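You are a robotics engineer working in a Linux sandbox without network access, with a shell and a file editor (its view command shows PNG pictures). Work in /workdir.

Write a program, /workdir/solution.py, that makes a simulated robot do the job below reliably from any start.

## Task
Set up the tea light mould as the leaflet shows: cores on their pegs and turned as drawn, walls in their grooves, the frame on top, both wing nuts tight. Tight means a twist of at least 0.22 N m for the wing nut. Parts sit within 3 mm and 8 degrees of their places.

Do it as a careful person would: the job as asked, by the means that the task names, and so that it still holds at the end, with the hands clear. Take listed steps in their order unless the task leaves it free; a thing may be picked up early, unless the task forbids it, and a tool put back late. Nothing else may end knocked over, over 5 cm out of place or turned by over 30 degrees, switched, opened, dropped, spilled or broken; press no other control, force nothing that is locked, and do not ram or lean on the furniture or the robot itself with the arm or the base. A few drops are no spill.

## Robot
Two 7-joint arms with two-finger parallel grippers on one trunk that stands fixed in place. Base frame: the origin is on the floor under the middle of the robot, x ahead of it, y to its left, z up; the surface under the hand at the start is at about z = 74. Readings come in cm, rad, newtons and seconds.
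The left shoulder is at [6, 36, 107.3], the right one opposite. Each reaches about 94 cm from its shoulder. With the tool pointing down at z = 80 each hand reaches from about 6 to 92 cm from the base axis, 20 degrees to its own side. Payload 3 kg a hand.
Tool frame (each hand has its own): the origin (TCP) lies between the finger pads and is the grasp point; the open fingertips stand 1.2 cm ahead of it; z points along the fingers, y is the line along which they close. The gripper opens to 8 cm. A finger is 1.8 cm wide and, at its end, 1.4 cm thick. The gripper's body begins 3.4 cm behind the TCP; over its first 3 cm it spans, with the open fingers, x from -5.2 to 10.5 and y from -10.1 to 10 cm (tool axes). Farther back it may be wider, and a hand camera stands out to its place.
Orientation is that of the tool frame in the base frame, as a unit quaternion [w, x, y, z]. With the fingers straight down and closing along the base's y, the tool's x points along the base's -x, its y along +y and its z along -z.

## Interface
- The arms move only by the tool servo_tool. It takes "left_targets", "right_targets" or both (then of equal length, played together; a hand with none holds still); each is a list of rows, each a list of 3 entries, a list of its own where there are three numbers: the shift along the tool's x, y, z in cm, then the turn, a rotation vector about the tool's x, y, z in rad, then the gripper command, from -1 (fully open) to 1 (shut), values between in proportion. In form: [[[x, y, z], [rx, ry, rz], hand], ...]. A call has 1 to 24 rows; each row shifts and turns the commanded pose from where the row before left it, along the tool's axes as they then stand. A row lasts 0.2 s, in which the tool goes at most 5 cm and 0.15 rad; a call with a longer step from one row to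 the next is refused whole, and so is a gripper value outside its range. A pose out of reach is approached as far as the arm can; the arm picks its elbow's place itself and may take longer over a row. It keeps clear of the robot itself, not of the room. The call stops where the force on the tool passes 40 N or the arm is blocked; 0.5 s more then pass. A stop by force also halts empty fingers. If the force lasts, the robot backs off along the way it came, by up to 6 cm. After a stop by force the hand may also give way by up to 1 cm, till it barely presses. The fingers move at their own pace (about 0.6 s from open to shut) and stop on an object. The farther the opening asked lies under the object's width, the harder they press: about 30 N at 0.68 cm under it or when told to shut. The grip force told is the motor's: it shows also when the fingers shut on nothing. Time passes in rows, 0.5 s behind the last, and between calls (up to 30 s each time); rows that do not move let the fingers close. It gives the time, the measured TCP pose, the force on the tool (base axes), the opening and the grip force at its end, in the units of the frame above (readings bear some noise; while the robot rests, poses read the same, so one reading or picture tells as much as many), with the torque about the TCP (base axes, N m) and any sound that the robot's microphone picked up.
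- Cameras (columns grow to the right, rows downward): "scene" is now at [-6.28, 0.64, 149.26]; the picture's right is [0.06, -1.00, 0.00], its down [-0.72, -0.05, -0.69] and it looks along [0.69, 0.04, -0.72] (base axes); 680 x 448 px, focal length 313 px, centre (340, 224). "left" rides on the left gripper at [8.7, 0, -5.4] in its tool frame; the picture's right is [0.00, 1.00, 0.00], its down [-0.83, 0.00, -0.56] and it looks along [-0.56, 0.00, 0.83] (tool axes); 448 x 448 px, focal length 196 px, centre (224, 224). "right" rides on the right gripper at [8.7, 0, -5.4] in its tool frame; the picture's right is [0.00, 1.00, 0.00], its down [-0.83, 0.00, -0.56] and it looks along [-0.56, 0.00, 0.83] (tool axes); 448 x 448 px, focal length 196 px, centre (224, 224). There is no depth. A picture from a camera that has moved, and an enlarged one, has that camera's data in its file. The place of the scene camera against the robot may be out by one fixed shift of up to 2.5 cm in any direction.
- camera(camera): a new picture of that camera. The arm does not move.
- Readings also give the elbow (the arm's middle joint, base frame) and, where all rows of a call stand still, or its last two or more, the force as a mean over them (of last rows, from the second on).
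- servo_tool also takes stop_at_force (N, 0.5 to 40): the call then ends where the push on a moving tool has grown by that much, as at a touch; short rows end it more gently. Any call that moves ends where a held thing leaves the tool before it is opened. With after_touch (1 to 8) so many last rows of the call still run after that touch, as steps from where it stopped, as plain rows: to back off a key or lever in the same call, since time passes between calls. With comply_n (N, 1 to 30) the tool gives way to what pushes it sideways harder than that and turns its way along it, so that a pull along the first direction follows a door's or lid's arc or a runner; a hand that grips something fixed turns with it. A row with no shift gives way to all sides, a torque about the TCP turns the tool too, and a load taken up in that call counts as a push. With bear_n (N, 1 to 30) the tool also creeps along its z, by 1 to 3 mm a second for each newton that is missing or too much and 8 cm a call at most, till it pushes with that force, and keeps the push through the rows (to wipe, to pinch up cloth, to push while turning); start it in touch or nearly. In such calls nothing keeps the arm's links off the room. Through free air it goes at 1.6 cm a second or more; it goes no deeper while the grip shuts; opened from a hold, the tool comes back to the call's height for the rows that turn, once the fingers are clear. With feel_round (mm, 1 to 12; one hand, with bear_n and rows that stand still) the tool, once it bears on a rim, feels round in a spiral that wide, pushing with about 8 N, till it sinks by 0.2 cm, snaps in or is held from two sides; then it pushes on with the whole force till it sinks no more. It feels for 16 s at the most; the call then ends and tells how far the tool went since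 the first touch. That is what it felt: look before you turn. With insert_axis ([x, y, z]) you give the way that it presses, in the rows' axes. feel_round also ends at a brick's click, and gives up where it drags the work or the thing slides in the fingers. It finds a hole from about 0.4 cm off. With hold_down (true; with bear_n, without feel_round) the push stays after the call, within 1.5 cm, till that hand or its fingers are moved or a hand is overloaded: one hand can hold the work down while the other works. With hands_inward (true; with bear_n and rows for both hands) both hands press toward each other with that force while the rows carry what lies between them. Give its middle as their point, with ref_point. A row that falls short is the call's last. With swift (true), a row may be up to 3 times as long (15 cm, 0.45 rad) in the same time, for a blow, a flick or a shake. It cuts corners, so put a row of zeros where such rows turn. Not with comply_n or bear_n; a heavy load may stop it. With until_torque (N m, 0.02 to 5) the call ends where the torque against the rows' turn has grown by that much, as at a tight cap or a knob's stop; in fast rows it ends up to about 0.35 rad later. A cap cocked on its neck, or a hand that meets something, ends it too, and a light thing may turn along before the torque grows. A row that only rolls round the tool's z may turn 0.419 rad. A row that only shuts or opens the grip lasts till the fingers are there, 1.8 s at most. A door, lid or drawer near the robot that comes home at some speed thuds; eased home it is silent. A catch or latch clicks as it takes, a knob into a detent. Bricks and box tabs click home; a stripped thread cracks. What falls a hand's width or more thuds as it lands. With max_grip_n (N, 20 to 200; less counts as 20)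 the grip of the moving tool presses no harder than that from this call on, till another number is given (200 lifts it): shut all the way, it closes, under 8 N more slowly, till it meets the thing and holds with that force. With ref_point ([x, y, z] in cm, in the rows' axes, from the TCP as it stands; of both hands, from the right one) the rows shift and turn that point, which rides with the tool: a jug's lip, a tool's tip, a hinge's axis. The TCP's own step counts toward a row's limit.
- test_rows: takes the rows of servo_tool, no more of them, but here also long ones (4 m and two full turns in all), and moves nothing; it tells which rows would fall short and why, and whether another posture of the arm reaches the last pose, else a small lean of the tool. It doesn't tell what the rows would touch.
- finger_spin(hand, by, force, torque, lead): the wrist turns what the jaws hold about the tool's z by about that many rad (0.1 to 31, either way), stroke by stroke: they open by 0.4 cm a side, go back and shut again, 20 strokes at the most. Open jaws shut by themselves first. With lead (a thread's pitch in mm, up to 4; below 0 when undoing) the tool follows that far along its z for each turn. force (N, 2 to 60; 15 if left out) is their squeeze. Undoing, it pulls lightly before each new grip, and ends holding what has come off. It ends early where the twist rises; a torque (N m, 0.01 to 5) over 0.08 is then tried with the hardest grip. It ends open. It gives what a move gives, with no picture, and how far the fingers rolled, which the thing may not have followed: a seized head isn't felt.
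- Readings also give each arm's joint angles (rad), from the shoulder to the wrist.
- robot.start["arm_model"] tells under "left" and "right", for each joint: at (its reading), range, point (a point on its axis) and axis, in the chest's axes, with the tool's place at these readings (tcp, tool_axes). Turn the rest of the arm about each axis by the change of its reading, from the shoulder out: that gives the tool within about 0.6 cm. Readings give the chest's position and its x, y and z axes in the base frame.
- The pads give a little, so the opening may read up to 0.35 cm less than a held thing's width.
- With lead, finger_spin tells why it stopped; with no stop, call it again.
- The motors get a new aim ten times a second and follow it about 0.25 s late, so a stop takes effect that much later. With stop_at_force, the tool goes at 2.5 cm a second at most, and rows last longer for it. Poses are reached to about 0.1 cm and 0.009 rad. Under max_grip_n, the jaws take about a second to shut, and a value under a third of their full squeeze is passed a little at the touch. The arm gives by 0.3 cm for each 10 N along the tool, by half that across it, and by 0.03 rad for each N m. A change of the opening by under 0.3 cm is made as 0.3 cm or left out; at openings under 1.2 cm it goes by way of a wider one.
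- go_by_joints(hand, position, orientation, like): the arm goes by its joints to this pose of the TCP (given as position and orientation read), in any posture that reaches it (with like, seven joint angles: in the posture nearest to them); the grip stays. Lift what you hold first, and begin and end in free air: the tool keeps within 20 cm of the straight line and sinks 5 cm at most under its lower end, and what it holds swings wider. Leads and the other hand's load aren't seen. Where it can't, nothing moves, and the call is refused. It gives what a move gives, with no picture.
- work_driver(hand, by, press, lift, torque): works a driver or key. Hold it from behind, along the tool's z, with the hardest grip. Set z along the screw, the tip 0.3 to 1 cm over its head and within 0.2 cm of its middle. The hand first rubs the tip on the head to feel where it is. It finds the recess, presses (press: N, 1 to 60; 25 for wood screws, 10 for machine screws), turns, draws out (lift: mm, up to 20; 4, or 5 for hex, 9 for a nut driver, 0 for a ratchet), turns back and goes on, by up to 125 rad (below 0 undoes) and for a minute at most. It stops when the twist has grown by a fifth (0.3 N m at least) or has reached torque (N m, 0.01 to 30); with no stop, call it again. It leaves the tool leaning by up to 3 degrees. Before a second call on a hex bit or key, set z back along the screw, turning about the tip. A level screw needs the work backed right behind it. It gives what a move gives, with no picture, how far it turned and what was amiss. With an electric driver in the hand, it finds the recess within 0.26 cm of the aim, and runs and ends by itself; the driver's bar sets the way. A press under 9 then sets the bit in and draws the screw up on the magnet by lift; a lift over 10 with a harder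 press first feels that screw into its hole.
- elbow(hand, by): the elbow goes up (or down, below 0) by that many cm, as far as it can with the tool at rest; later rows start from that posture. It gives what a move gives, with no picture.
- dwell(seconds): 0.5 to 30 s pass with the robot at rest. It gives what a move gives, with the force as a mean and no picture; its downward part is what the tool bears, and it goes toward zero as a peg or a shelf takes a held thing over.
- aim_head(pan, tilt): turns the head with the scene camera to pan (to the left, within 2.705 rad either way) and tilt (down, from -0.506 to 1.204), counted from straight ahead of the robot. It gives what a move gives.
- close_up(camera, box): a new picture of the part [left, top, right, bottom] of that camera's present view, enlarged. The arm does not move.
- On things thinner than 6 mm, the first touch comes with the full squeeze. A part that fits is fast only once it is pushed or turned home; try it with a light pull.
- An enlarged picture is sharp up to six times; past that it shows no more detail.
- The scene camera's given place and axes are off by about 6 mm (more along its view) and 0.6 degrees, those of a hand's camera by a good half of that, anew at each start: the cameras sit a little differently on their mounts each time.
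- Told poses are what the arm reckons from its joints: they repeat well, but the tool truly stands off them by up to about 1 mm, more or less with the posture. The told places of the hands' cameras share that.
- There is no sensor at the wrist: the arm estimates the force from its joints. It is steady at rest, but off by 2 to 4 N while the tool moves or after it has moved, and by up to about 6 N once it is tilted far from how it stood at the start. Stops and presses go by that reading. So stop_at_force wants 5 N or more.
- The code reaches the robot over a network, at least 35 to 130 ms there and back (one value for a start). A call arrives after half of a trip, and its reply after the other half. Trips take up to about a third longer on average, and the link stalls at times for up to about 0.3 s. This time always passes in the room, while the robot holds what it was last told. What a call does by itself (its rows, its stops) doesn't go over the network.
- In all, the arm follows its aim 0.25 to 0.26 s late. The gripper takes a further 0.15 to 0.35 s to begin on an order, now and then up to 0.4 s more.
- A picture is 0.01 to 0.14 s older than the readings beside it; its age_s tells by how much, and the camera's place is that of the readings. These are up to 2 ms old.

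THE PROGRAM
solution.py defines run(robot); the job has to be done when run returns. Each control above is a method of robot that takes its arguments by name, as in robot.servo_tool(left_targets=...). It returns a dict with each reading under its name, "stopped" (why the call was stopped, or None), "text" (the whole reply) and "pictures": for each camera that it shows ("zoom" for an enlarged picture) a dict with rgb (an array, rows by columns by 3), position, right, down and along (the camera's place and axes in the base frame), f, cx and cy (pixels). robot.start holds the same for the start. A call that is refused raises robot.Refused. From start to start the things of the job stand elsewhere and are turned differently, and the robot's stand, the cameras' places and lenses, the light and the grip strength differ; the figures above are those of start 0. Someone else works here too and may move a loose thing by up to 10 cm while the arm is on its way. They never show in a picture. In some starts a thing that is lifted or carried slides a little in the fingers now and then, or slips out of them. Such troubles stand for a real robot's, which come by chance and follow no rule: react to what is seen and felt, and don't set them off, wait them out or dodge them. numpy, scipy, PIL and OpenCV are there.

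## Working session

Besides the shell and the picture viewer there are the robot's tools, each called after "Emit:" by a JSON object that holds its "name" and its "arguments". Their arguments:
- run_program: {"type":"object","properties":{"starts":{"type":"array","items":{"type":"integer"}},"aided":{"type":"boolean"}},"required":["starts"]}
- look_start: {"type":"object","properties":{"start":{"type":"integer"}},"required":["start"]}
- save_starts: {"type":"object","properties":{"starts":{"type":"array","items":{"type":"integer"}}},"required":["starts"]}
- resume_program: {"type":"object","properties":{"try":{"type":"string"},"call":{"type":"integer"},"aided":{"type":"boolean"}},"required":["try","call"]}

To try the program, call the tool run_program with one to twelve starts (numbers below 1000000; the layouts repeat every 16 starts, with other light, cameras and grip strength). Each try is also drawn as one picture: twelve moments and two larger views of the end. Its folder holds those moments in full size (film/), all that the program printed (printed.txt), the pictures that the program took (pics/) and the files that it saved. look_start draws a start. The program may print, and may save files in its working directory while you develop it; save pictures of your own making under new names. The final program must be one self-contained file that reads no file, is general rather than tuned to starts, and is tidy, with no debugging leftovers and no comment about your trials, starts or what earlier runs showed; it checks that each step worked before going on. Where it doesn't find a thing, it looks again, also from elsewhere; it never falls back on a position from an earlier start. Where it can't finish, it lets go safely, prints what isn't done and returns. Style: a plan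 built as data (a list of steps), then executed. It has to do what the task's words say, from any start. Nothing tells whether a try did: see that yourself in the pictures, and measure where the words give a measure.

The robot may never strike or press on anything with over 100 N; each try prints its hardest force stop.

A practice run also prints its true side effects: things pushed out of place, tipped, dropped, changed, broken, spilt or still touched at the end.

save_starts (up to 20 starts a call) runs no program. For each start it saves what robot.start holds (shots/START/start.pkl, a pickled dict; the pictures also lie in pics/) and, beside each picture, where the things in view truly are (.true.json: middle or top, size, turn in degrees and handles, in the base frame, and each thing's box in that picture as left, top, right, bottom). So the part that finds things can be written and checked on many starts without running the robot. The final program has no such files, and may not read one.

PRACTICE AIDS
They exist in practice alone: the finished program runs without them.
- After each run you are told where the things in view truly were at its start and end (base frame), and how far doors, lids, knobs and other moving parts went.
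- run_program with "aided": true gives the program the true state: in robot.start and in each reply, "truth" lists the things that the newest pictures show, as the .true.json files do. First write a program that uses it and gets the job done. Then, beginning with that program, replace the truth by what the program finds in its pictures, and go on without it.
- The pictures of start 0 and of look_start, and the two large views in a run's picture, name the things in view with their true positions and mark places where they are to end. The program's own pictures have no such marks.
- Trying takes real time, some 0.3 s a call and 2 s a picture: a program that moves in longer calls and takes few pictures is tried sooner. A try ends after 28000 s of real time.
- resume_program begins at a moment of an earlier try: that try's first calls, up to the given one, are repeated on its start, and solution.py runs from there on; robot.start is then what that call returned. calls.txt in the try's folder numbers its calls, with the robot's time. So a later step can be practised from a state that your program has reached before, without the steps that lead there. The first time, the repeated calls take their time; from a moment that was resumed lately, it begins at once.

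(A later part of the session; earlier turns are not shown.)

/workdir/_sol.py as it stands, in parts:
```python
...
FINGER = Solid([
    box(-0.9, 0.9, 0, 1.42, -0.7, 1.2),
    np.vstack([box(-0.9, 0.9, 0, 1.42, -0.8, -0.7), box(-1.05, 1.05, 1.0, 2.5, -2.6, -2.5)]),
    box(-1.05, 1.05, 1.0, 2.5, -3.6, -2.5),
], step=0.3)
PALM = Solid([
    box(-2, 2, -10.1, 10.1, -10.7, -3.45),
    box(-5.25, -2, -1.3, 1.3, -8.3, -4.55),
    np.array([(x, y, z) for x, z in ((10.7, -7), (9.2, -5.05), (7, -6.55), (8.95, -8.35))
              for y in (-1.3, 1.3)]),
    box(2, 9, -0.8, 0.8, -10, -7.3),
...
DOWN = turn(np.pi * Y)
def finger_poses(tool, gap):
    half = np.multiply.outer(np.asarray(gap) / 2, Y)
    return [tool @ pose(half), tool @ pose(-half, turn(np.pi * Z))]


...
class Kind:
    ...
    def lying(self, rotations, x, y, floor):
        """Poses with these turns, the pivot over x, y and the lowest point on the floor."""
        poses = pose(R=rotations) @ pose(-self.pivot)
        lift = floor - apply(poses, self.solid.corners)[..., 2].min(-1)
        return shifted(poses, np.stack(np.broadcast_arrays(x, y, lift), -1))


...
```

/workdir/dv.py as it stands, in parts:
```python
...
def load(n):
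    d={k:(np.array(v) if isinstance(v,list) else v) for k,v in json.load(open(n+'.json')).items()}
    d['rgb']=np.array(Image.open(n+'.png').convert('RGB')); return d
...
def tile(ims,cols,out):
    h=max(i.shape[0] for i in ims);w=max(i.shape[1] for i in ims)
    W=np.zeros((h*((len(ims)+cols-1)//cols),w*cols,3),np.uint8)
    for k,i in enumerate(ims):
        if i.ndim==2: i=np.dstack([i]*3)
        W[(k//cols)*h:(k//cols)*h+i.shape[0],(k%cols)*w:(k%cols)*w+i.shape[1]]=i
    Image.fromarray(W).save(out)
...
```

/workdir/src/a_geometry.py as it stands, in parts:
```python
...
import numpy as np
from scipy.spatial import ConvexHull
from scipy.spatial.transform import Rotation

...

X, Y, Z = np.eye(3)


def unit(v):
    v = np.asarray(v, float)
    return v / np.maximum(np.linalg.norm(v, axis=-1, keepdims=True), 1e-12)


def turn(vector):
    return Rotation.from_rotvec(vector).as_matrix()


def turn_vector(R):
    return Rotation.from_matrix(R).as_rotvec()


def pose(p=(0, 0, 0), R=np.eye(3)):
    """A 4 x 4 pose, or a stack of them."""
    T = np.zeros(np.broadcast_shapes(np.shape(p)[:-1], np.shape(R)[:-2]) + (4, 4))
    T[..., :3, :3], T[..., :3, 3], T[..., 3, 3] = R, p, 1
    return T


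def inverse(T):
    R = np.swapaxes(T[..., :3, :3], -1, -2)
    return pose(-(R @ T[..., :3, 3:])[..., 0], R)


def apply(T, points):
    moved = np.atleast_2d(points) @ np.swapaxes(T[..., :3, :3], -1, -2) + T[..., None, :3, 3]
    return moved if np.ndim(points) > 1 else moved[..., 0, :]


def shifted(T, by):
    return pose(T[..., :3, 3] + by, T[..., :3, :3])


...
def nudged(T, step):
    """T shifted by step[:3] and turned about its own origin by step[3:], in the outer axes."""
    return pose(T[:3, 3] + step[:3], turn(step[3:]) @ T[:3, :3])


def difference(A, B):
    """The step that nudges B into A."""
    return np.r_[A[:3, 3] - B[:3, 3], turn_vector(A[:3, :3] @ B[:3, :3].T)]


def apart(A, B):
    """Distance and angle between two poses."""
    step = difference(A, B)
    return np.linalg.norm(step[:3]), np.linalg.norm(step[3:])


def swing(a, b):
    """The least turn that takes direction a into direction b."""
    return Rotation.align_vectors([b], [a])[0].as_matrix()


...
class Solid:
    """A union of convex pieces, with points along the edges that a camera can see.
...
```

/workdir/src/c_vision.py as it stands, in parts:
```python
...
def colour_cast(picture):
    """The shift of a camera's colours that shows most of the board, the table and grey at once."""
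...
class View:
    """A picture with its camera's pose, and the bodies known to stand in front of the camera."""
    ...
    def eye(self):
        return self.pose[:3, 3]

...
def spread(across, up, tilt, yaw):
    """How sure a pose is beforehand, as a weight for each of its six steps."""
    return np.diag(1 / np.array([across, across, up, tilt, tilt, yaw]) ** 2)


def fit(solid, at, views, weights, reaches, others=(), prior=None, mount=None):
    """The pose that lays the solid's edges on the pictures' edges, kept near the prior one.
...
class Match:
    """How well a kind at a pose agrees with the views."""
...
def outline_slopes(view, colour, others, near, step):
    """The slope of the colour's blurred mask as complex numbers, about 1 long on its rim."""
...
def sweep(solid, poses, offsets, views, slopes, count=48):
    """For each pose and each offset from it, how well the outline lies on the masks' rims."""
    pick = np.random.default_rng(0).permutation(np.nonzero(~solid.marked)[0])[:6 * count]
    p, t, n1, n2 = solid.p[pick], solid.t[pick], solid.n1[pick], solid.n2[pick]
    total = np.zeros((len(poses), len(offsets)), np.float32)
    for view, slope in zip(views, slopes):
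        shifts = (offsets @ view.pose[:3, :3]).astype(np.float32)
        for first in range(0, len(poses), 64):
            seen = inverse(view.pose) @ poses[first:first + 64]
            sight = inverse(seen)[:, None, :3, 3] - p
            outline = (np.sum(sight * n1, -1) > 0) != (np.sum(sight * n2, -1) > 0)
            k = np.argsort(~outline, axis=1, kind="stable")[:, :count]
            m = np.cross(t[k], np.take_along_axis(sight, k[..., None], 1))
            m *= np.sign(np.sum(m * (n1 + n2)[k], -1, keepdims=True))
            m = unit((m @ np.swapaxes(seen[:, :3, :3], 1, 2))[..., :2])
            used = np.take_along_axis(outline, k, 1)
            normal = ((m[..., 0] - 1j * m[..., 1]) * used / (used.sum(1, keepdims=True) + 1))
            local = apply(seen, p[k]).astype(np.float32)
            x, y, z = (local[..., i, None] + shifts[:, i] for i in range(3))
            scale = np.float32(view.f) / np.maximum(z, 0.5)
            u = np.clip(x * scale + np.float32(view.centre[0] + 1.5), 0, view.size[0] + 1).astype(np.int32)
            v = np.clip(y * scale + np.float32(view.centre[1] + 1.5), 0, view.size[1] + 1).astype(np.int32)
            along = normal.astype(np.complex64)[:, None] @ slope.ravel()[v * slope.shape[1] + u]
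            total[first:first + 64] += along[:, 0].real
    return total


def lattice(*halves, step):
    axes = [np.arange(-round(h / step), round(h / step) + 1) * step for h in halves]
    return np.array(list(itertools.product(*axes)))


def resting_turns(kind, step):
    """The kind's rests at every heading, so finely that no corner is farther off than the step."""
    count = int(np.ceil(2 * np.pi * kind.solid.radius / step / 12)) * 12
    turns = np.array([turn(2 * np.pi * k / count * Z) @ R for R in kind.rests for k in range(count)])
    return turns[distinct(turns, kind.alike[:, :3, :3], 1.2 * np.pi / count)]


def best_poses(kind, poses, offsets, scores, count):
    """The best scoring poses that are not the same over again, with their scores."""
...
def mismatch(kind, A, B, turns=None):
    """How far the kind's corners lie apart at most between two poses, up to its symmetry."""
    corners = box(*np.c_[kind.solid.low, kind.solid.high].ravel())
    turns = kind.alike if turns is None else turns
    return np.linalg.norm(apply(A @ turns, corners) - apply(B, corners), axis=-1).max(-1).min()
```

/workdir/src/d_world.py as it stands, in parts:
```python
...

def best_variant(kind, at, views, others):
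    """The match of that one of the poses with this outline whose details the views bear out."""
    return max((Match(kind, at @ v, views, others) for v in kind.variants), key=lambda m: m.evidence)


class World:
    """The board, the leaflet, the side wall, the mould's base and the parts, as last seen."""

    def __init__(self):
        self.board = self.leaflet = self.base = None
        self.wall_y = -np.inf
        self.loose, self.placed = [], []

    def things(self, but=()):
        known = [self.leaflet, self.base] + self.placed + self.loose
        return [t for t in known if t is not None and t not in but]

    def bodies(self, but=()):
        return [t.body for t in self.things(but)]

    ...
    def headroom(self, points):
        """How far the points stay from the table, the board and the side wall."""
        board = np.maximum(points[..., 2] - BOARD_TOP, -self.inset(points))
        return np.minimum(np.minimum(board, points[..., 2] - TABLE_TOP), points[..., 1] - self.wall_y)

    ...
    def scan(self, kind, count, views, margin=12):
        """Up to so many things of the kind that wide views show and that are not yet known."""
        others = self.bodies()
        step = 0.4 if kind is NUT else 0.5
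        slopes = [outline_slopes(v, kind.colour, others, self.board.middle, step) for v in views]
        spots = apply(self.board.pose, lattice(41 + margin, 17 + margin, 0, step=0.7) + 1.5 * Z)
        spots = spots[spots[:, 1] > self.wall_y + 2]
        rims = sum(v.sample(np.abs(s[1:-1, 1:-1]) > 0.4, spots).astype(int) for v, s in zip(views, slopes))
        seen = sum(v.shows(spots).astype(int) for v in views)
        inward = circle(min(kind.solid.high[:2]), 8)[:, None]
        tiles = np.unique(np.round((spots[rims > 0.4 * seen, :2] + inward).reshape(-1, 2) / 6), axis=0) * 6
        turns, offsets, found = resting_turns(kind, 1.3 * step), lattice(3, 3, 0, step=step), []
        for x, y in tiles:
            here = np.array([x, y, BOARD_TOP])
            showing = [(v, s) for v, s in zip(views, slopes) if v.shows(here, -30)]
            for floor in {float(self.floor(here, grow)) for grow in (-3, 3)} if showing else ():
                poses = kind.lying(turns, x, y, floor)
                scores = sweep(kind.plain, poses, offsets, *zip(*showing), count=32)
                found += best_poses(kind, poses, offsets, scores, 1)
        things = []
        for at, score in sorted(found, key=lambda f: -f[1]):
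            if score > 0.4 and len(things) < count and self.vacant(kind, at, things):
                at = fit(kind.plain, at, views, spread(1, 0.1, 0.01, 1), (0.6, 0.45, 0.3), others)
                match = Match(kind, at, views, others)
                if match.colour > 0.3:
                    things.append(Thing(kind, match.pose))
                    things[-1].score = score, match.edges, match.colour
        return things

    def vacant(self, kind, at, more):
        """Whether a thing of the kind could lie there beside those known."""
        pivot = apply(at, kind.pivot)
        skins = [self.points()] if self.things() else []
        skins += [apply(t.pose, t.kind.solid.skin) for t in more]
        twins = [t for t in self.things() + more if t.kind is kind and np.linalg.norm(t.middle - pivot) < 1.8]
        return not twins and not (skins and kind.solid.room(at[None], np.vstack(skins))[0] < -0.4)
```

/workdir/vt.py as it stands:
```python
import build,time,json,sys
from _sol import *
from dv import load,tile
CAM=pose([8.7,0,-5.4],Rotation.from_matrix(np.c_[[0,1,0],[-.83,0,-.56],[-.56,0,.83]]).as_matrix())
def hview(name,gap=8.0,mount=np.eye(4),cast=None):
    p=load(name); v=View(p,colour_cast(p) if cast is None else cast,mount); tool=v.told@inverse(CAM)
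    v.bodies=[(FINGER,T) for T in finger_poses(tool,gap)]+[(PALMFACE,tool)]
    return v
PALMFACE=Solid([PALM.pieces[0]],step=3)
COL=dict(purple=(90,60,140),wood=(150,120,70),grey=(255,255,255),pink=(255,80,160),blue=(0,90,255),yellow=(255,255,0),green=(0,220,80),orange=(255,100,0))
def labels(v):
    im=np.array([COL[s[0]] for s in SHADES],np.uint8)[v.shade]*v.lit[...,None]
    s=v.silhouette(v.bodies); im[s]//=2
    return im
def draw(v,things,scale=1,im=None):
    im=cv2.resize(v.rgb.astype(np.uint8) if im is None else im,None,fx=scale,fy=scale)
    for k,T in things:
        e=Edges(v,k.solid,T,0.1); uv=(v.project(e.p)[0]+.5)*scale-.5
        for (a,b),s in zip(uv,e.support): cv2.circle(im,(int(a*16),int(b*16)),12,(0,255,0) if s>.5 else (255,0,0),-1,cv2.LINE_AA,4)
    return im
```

View /workdir/pics/a.png

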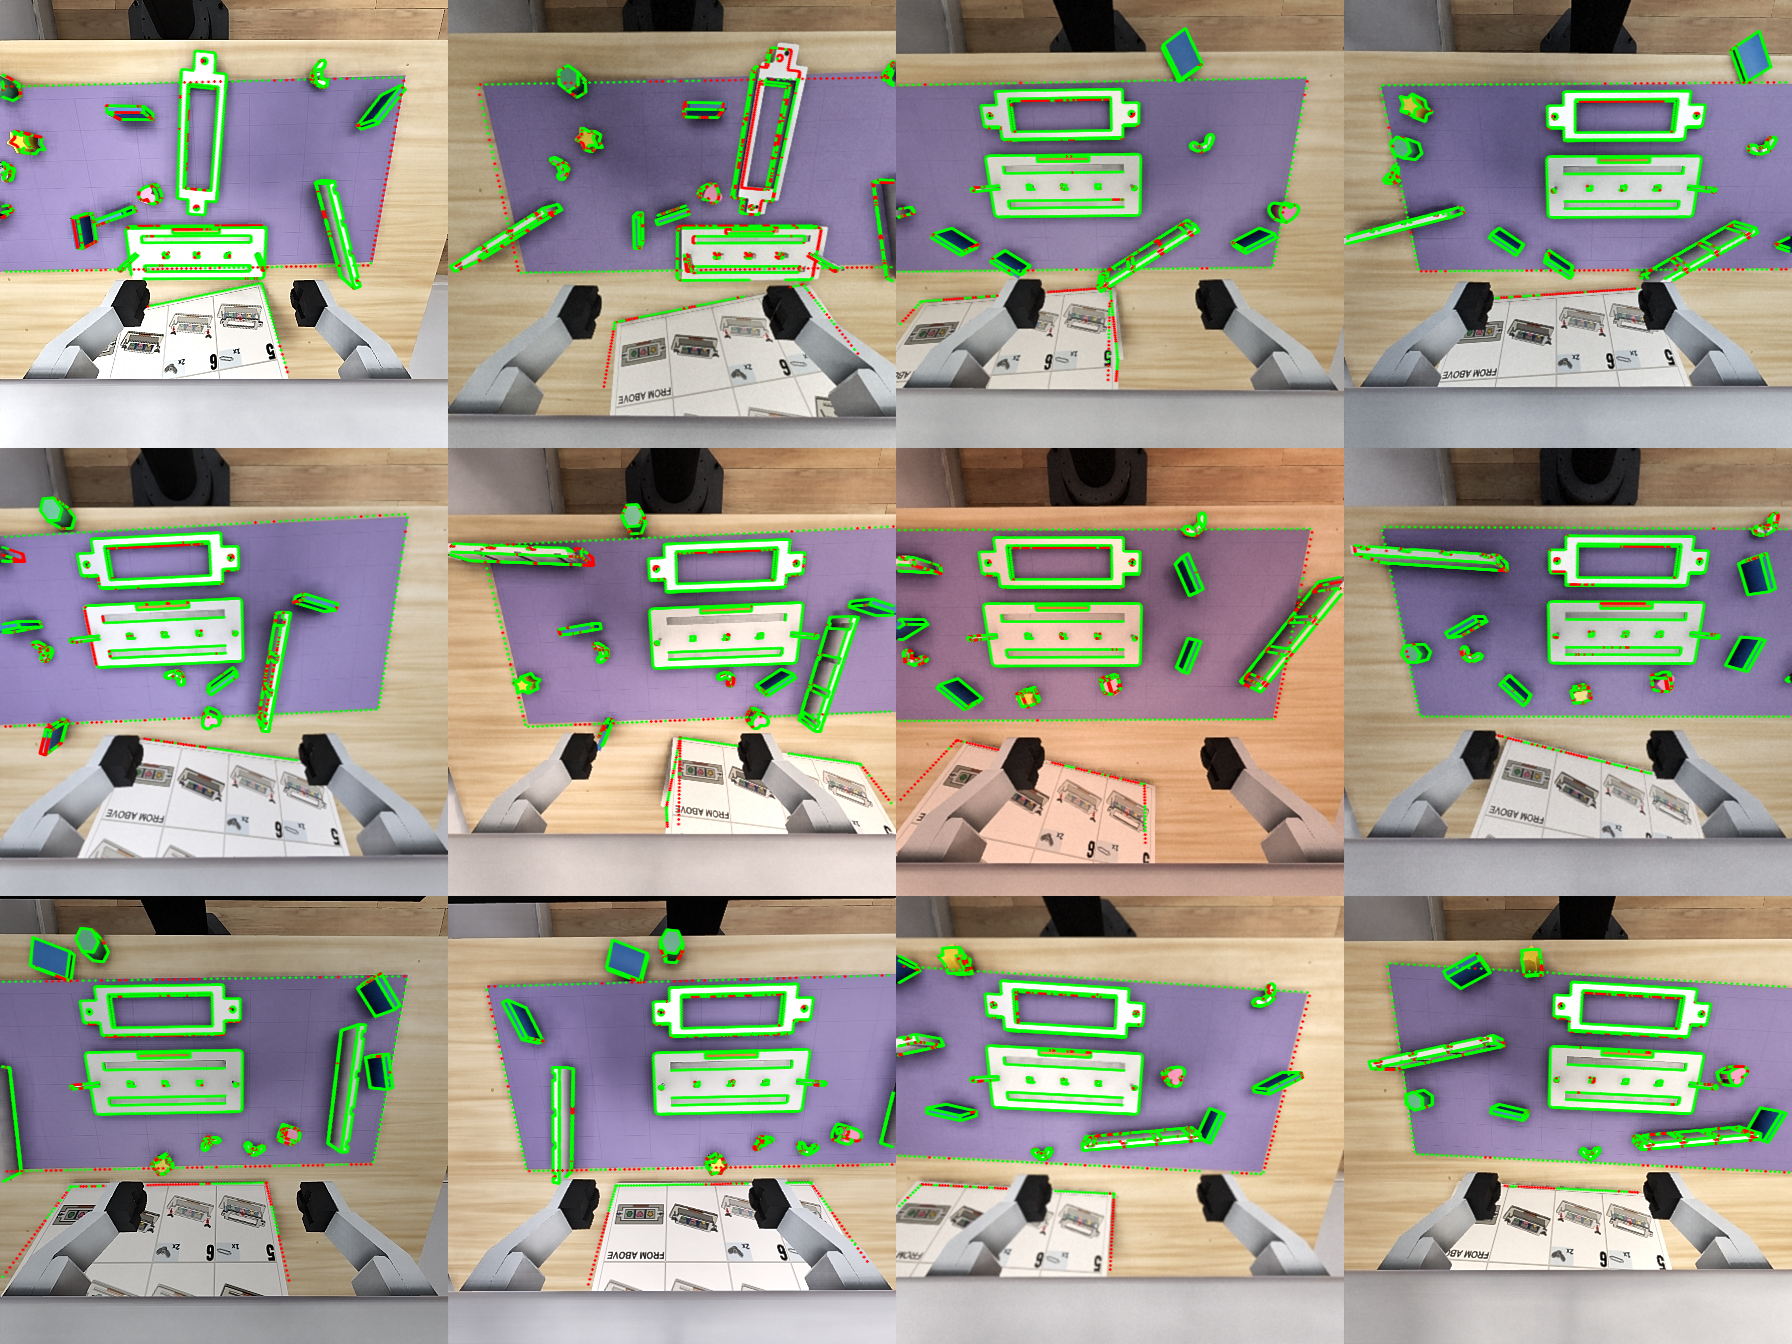

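```bash
cd /workdir && python3 - <<'E'
s=open('src/c_vision.py').read()
s=s.replace('''    pick = np.random.default_rng(0).permutation(np.nonzero(~solid.marked)[0])[:6 * count]
''','''    parallel = np.sum(np.abs(solid.t @ solid.t.T) > 0.99, axis=1)
    draw = np.random.default_rng(0).exponential(size=len(parallel)) * parallel ** 0.7
    pick = np.argsort(draw + 1e6 * solid.marked)[:6 * count]
''')
s+='''

def jostled(kind, at, width, count):
    """Poses turned at random about the pivot, so that the corners move by about the width."""
    half = (kind.solid.high - kind.solid.low) / 2
    vectors = CHANCE.normal(size=(count, 3)) * width / np.hypot(np.roll(half, 1), np.roll(half, 2))
    return at @ pose(kind.pivot, turn(vectors)) @ pose(-kind.pivot)


def refined(kind, at, views, others, weights, reach=0.35, prior=None):
    reaches = [r for r in (0.7, 0.5, 0.35, 0.25, 0.17, 0.12, 0.08) if r <= reach]
    at = fit(kind.solid, at, views, weights, reaches, others, prior)
    return Match(kind, at, views, others)


def tracked(kind, at, views, others, weights, enough=0.62, tries=16, width=0.35):
    """The match of a thing that should be near the pose, tried from about it where it is poor."""
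    best = max((refined(kind, at, views, others, weights, reach) for reach in (0.17, 0.5)),
               key=lambda m: m.edges)
    for start in jostled(kind, at, width, tries):
        if best.edges < enough:
            start = shifted(start, CHANCE.normal(size=3) * 0.7 * width)
            best = max(best, refined(kind, start, views, others, weights, prior=at), key=lambda m: m.edges)
    return best


def best_variant(kind, at, views, others, like):
    """Of the poses with this outline, the one whose details the views bear out.

    Where they do not tell, it is the one most like the given pose.
    """
    matches = [Match(kind, at @ v, views, others) for v in kind.alike]
    return max(matches, key=lambda m: m.evidence - apart(m.pose, like)[1])
'''
open('src/c_vision.py','w').write(s)
s=open('src/a_geometry.py').read()
s=s.replace("X, Y, Z = np.eye(3)\n","X, Y, Z = np.eye(3)\nCHANCE = np.random.default_rng(1)\n")
s=s.replace("from scipy.spatial import ConvexHull\n","from scipy.spatial import ConvexHull, cKDTree\n")
s=s.replace('''def swing(a, b):''','''def between(A, B, step, angle):
    """Poses on the straight way from A to B, without A, at most a step and an angle apart."""
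    way = difference(B, A)
    count = int(max(1, np.ceil(np.linalg.norm(way[:3]) / step), np.ceil(np.linalg.norm(way[3:]) / angle)))
    return [nudged(A, way * k / count) for k in range(1, count + 1)]


def swing(a, b):''')
open('src/a_geometry.py','w').write(s)
s=open('src/d_world.py').read()
a=s.index("def best_variant"); b=s.index("class World")
s=s[:a]+s[b:]
s=s.replace("                    things[-1].score = score, match.edges, match.colour\n","")
s=s.replace('''    def vacant(self''','''    def locate(self, thing, views, half=3.0):
        """The best match for a thing about where it was: as it was, at rest, or lying anyhow."""
        kind, others, near = thing.kind, self.bodies([thing]), thing.middle
        step = 0.25 if kind.solid.radius < 5 else 0.4
        free = spread(2, 1, 0.5, 1)

        def best(poses):
            matches = [refined(kind, at, views, others, free) for at in poses]
            return max(matches, key=lambda m: m.score * (self.sunk(kind, m.pose) < 0.25))

        slopes = [outline_slopes(v, kind.colour, others, near, step) for v in views]
        turns, offsets, found = resting_turns(kind, 1.6 * step), lattice(half, half, 0, step=step), []
        for floor in {float(self.floor(near, grow)) for grow in (-4, 4)}:
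            poses = kind.lying(turns, *near[:2], floor)
            found += best_poses(kind, poses, offsets, sweep(kind.plain, poses, offsets, views, slopes), 3)
        match = best([thing.pose] + [at for at, _ in found])
        if match.score < 0.62:
            starts = [match.pose] + [at for at, _ in found]
            for width, count in ((2.5, 1200), (1.0, 600), (0.4, 400)):
                cell = max(step, 0.25 * width)
                slopes = [outline_slopes(v, kind.colour, others, near, cell) for v in views]
                poses = np.vstack([starts] + [jostled(kind, at, width, count // len(starts)) for at in starts])
                offsets = lattice(*[(1 + (width > 2)) * cell] * 2, 2 * cell, step=cell)
                scores = sweep(kind.plain, poses, offsets, views, slopes)
                starts = [at for at, _ in best_poses(kind, poses, offsets, scores, 8)]
            match = best([match.pose] + starts)
        match = best_variant(kind, match.pose, views, others, thing.pose)
        return refined(kind, match.pose, views, others, free, 0.17)

    def sunk(self, kind, at):
        return -self.headroom(apply(at, kind.solid.skin)).min()

    def laid(self, kind, at):
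        """The pose set level on its floor, if it is as good as that."""
        ups = np.array([v[:3, :3] @ R[2] for R in kind.rests for v in kind.alike]) @ at[:3, :3].T
        up, pivot = ups[ups[:, 2].argmax()], apply(at, kind.pivot)
        level = kind.lying(swing(up, Z) @ at[:3, :3], *pivot[:2], self.floor(pivot))
        return level if mismatch(kind, at, level, np.eye(4)[None]) < 0.12 else at

    def vacant(self''')
open('src/d_world.py','w').write(s)
E
cat > src/e_arm.py <<'E'
# ---------------------------------------------------------------- the arms

CAMERA = pose((8.7, 0, -5.4), turn(-0.594 * Y) @ np.c_[Y, -X, Z])
CAMERA_FOCUS, CAMERA_SIZE = 196.0, 448
PALM_FRONT = Solid(PALM.pieces[:1], step=3)
LINK_RADII = np.array([6.0, 6.0, 6.0, 6.0, 6.5, 7.5])
GRIP_FORCE = 35


class Trouble(Exception):
    """A step did not go as meant."""


class Load:
    """A thing in a hand: grasp is the tool's pose in the thing's own axes."""

    def __init__(self, thing, grasp, width):
        self.thing, self.grasp, self.width = thing, grasp, width


class Arm:
    """One arm with its gripper and camera, and a model of its joints."""

    def __init__(self, robot, side, readings):
        self.robot, self.side, self.readings = robot, side, readings
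        self.sign = 1 if side == "left" else -1
        model = robot.start["arm_model"][side]
        chest = pose(robot.start["chest position"], np.transpose(robot.start["chest axes"]))
        self.points, self.axes = apply(chest, model["point"]), unit(model["axis"]) @ chest[:3, :3].T
        self.zero_tool = chest @ pose(model["tcp"], np.transpose(model["tool_axes"]))
        self.zero, self.limits = np.array(model["at"]), np.array(model["range"])
        self.aim, self.order, self.load = self.tool, 1 - self.gap / 4, None
        self.mount, self.cast = np.eye(4), colour_cast(robot.start["pictures"][side])

    # ------------------------------------------------------------ readings

    @property
    def tool(self):
        w, x, y, z = self.readings[self.side + "_orientation"]
        return pose(self.readings[self.side + "_position"], Rotation.from_quat([x, y, z, w]).as_matrix())

    @property
    def gap(self):
        return self.readings[self.side + "_finger_gap"]

    @property
    def joints(self):
        return np.array(self.readings[self.side + "_joint angles"])

    # ------------------------------------------------------------ the model

    def forward(self, q):
        """Tool poses, and each joint's point and axis, for rows of joint angles."""
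        T, points, axes = np.eye(4), [], []
        for k in range(7):
            R = turn(np.outer(q[:, k] - self.zero[k], self.axes[k]))
            T = T @ pose(self.points[k] - R @ self.points[k], R)
            points.append(apply(T, self.points[k]))
            axes.append(T[:, :3, :3] @ self.axes[k])
        return T @ self.zero_tool, np.stack(points, 1), np.stack(axes, 1)

    def solve(self, tools):
        """Joint angles for tool poses, with the elbow up, and which of the poses they reach."""
        home = np.array([0, 0.3, 0, 2.0, 0, 0.7, 0])
        q = np.tile(home, (len(tools), 1))
        for turn_number in range(30):
            T, points, axes = self.forward(q)
            z = T[:, :3, 2]
            miss = np.c_[(tools - T)[:, :3, 3] / 30, np.cross(z, tools[:, :3, 2])]
            turning = axes - z[:, None] * np.sum(axes * z[:, None], -1, keepdims=True)
            J = np.concatenate([np.cross(axes, T[:, None, :3, 3] - points) / 30, turning], -1)[:, :6]
            pull = (home - q)[:, :6] * (0.3 if turn_number < 22 else 0)
            want = miss - np.einsum("njk,nj->nk", J, pull)
            normal = np.swapaxes(J, 1, 2) @ J + 0.003 * np.eye(6)
            step = pull + (J @ np.linalg.solve(normal, want[..., None]))[..., 0]
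            q[:, :6] += step / np.maximum(1, np.abs(step).max(1, keepdims=True) / 0.4)
            q = q.clip(self.limits[:, 0] + 0.1, self.limits[:, 1] - 0.1)
            q[:, 3] = q[:, 3].clip(0.6, None)
        roll = np.arctan2(np.sum(np.cross(T[:, :3, 0], tools[:, :3, 0]) * axes[:, 6], -1),
                          np.sum(T[:, :3, 0] * tools[:, :3, 0], -1))
        middle, half = self.limits[6].mean(), np.ptp(self.limits[6]) / 2
        q[:, 6] = middle + (roll - middle + np.pi) % (2 * np.pi) - np.pi
        return q, (np.linalg.norm(miss, axis=1) < 0.006) & (np.abs(q[:, 6] - middle) < half - 0.2)

    def strain(self, q):
        """A cost for postures near the stretched arm or a joint's limit."""
        margin = np.minimum(q - self.limits[:, 0], self.limits[:, 1] - q)
        return 6 * np.maximum(0, 1.1 - q[:, 3]) + 4 * np.maximum(0, 0.5 - margin).sum(1)

    def links(self, q):
        """Middles of balls, of LINK_RADII, that hold the arm from the elbow to the wrist."""
        points = self.forward(q)[1]
        elbow, wrist = points[:, 3], points[:, 5]
        return np.stack([elbow + (wrist - elbow) * s for s in (0, 0.2, 0.4, 0.6, 0.8, 1)], 1)

    def skin(self, tool=None, q=None):
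        """Points on the hand and the arm, as they stand or at a pose."""
        tool, q = (self.tool, self.joints) if tool is None else (tool, q)
        ball = unit(lattice(1, 1, 1, step=0.5))
        arm = self.links(q[None])[0][:, None] + LINK_RADII[:, None, None] * ball
        hand = [apply(tool, PALM.skin)] + [apply(T, FINGER.skin) for T in finger_poses(tool, self.gap)]
        return np.vstack(hand + list(arm))

    # ------------------------------------------------------------ moving

    def call(self, name, **arguments):
        reply = getattr(self.robot, name)(**arguments)
        self.readings.update(reply)
        return reply

    def follow(self, path, step=4.5, **options):
        """Moves through the poses; tells why it stopped early, if it did."""
        poses = [self.aim]
        for goal in path:
            poses += between(poses[-1], goal, step, 0.14 if self.load is None else 0.1)
        rows = [inverse(A) @ B for A, B in zip(poses, poses[1:])]
        rows = [[row[:3, 3].tolist(), turn_vector(row[:3, :3]).tolist(), self.order] for row in rows]
        for first in range(0, len(rows), 24):
            reply = self.call("servo_tool", **{self.side + "_targets": rows[first:first + 24]}, **options)
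            if reply["stopped"]:
                self.aim = self.tool
                self.check_load()
                return reply["stopped"]
        self.aim = poses[-1]
        off = difference(self.tool, self.aim)
        if np.linalg.norm(off[:3]) > 0.4 or np.linalg.norm(off[3:]) > 0.04:
            self.aim = self.tool
            return "the arm fell short"
        self.aim = nudged(self.aim, 0.3 * off)
        self.check_load()
        return None

    def check_load(self):
        if self.load is not None and self.gap < self.load.width - 0.7:
            raise Trouble(f"the {self.load.thing.kind.name} slipped out of the fingers")

    def go(self, *path, step=4.5, **options):
        stopped = self.follow(path, step, **options)
        if stopped:
            raise Trouble(f"a move of the {self.side} arm ended early: {stopped}")

    def set_gap(self, gap, **options):
        self.order = float(np.clip(1 - gap / 4, -1, 1))
        still = [[[0, 0, 0], [0, 0, 0], self.order]] * 3
        self.call("servo_tool", **{self.side + "_targets": still}, **options)

    def shut(self):
        self.set_gap(0, max_grip_n=GRIP_FORCE)

    # ------------------------------------------------------------ looking

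    def view(self, about=None, radius=0.0):
        """The hand camera's picture, or its enlarged part that shows a ball."""
        if about is None:
            picture = self.call("camera", camera=self.side)["pictures"][self.side]
        else:
            local = apply(inverse(self.tool @ CAMERA @ self.mount), about)
            scale = CAMERA_FOCUS / max(local[2], 1.0)
            half = np.clip(radius * scale * np.linalg.norm(local) / max(local[2], 1.0), 38, CAMERA_SIZE / 2)
            u, v = np.clip(CAMERA_SIZE / 2 + scale * local[:2], half, CAMERA_SIZE - half)
            frame = [int(u - half), int(v - half), int(u + half), int(v + half)]
            picture = self.call("close_up", camera=self.side, box=frame)["pictures"]["zoom"]
        hand = [(PALM_FRONT, self.tool)] + [(FINGER, T) for T in finger_poses(self.tool, self.gap)]
        return View(picture, self.cast, self.mount, hand)
E
python3 - <<'E'
from vt import *
import pickle,types
st=pickle.load(open('shots/3/start.pkl','rb')); rb=types.SimpleNamespace(start=st); A=Arm(rb,'left',dict(st)); B=Arm(rb,'right',dict(st))
print(np.round(CAMERA,3), np.round(CAM,3))
T=np.array([pose([54.77,14.89,84.03],DOWN),A.tool,pose([54.76,15,84.53],turn(np.pi*Z)@DOWN),pose([84,36,80],DOWN),pose([86,36,80],DOWN)])
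t=time.time(); q,ok=A.solve(T); print(q.round(3),ok,A.joints)
print(B.solve(B.tool[None]),B.joints)
t=time.time(); q,ok=A.solve(np.tile(T,(200,1,1))); print(time.time()-t)
E
```

```text
[[ 0.    -0.829 -0.56   8.7  ]
 [ 1.     0.     0.     0.   ]
 [ 0.    -0.56   0.829 -5.4  ]
 [ 0.     0.     0.     1.   ]] [[ 0.    -0.829 -0.559  8.7  ]
 [ 1.     0.     0.     0.   ]
 [ 0.    -0.559  0.829 -5.4  ]
 [ 0.     0.     0.     1.   ]]
[[ 2.300e-01  3.500e-01  1.690e-01  2.287e+00 -1.180e-01  5.120e-01
   4.910e-01]
 [ 7.600e-02  1.440e-01  7.300e-02  2.063e+00 -1.300e-02  9.350e-01
   1.550e-01]
 [ 2.270e-01  3.370e-01  1.710e-01  2.289e+00 -1.130e-01  5.220e-01
  -2.655e+00]
 [ 0.000e+00  1.125e+00 -0.000e+00  9.880e-01  0.000e+00  1.028e+00
  -0.000e+00]
 [ 1.000e-03  1.289e+00 -0.000e+00  6.830e-01  0.000e+00  1.169e+00
  -0.000e+00]] [ True  True  True  True  True] [ 0.094  0.143  0.054  2.063 -0.01   0.935  0.154]
(array([[ 0.13836876, -0.25830939,  0.11052217,  2.54423129,  0.03741455,
         0.85465637,  0.22116386]]), array([ True])) [ 0.113 -0.258  0.136  2.545  0.045  0.855  0.215]
0.08643841743469238
```

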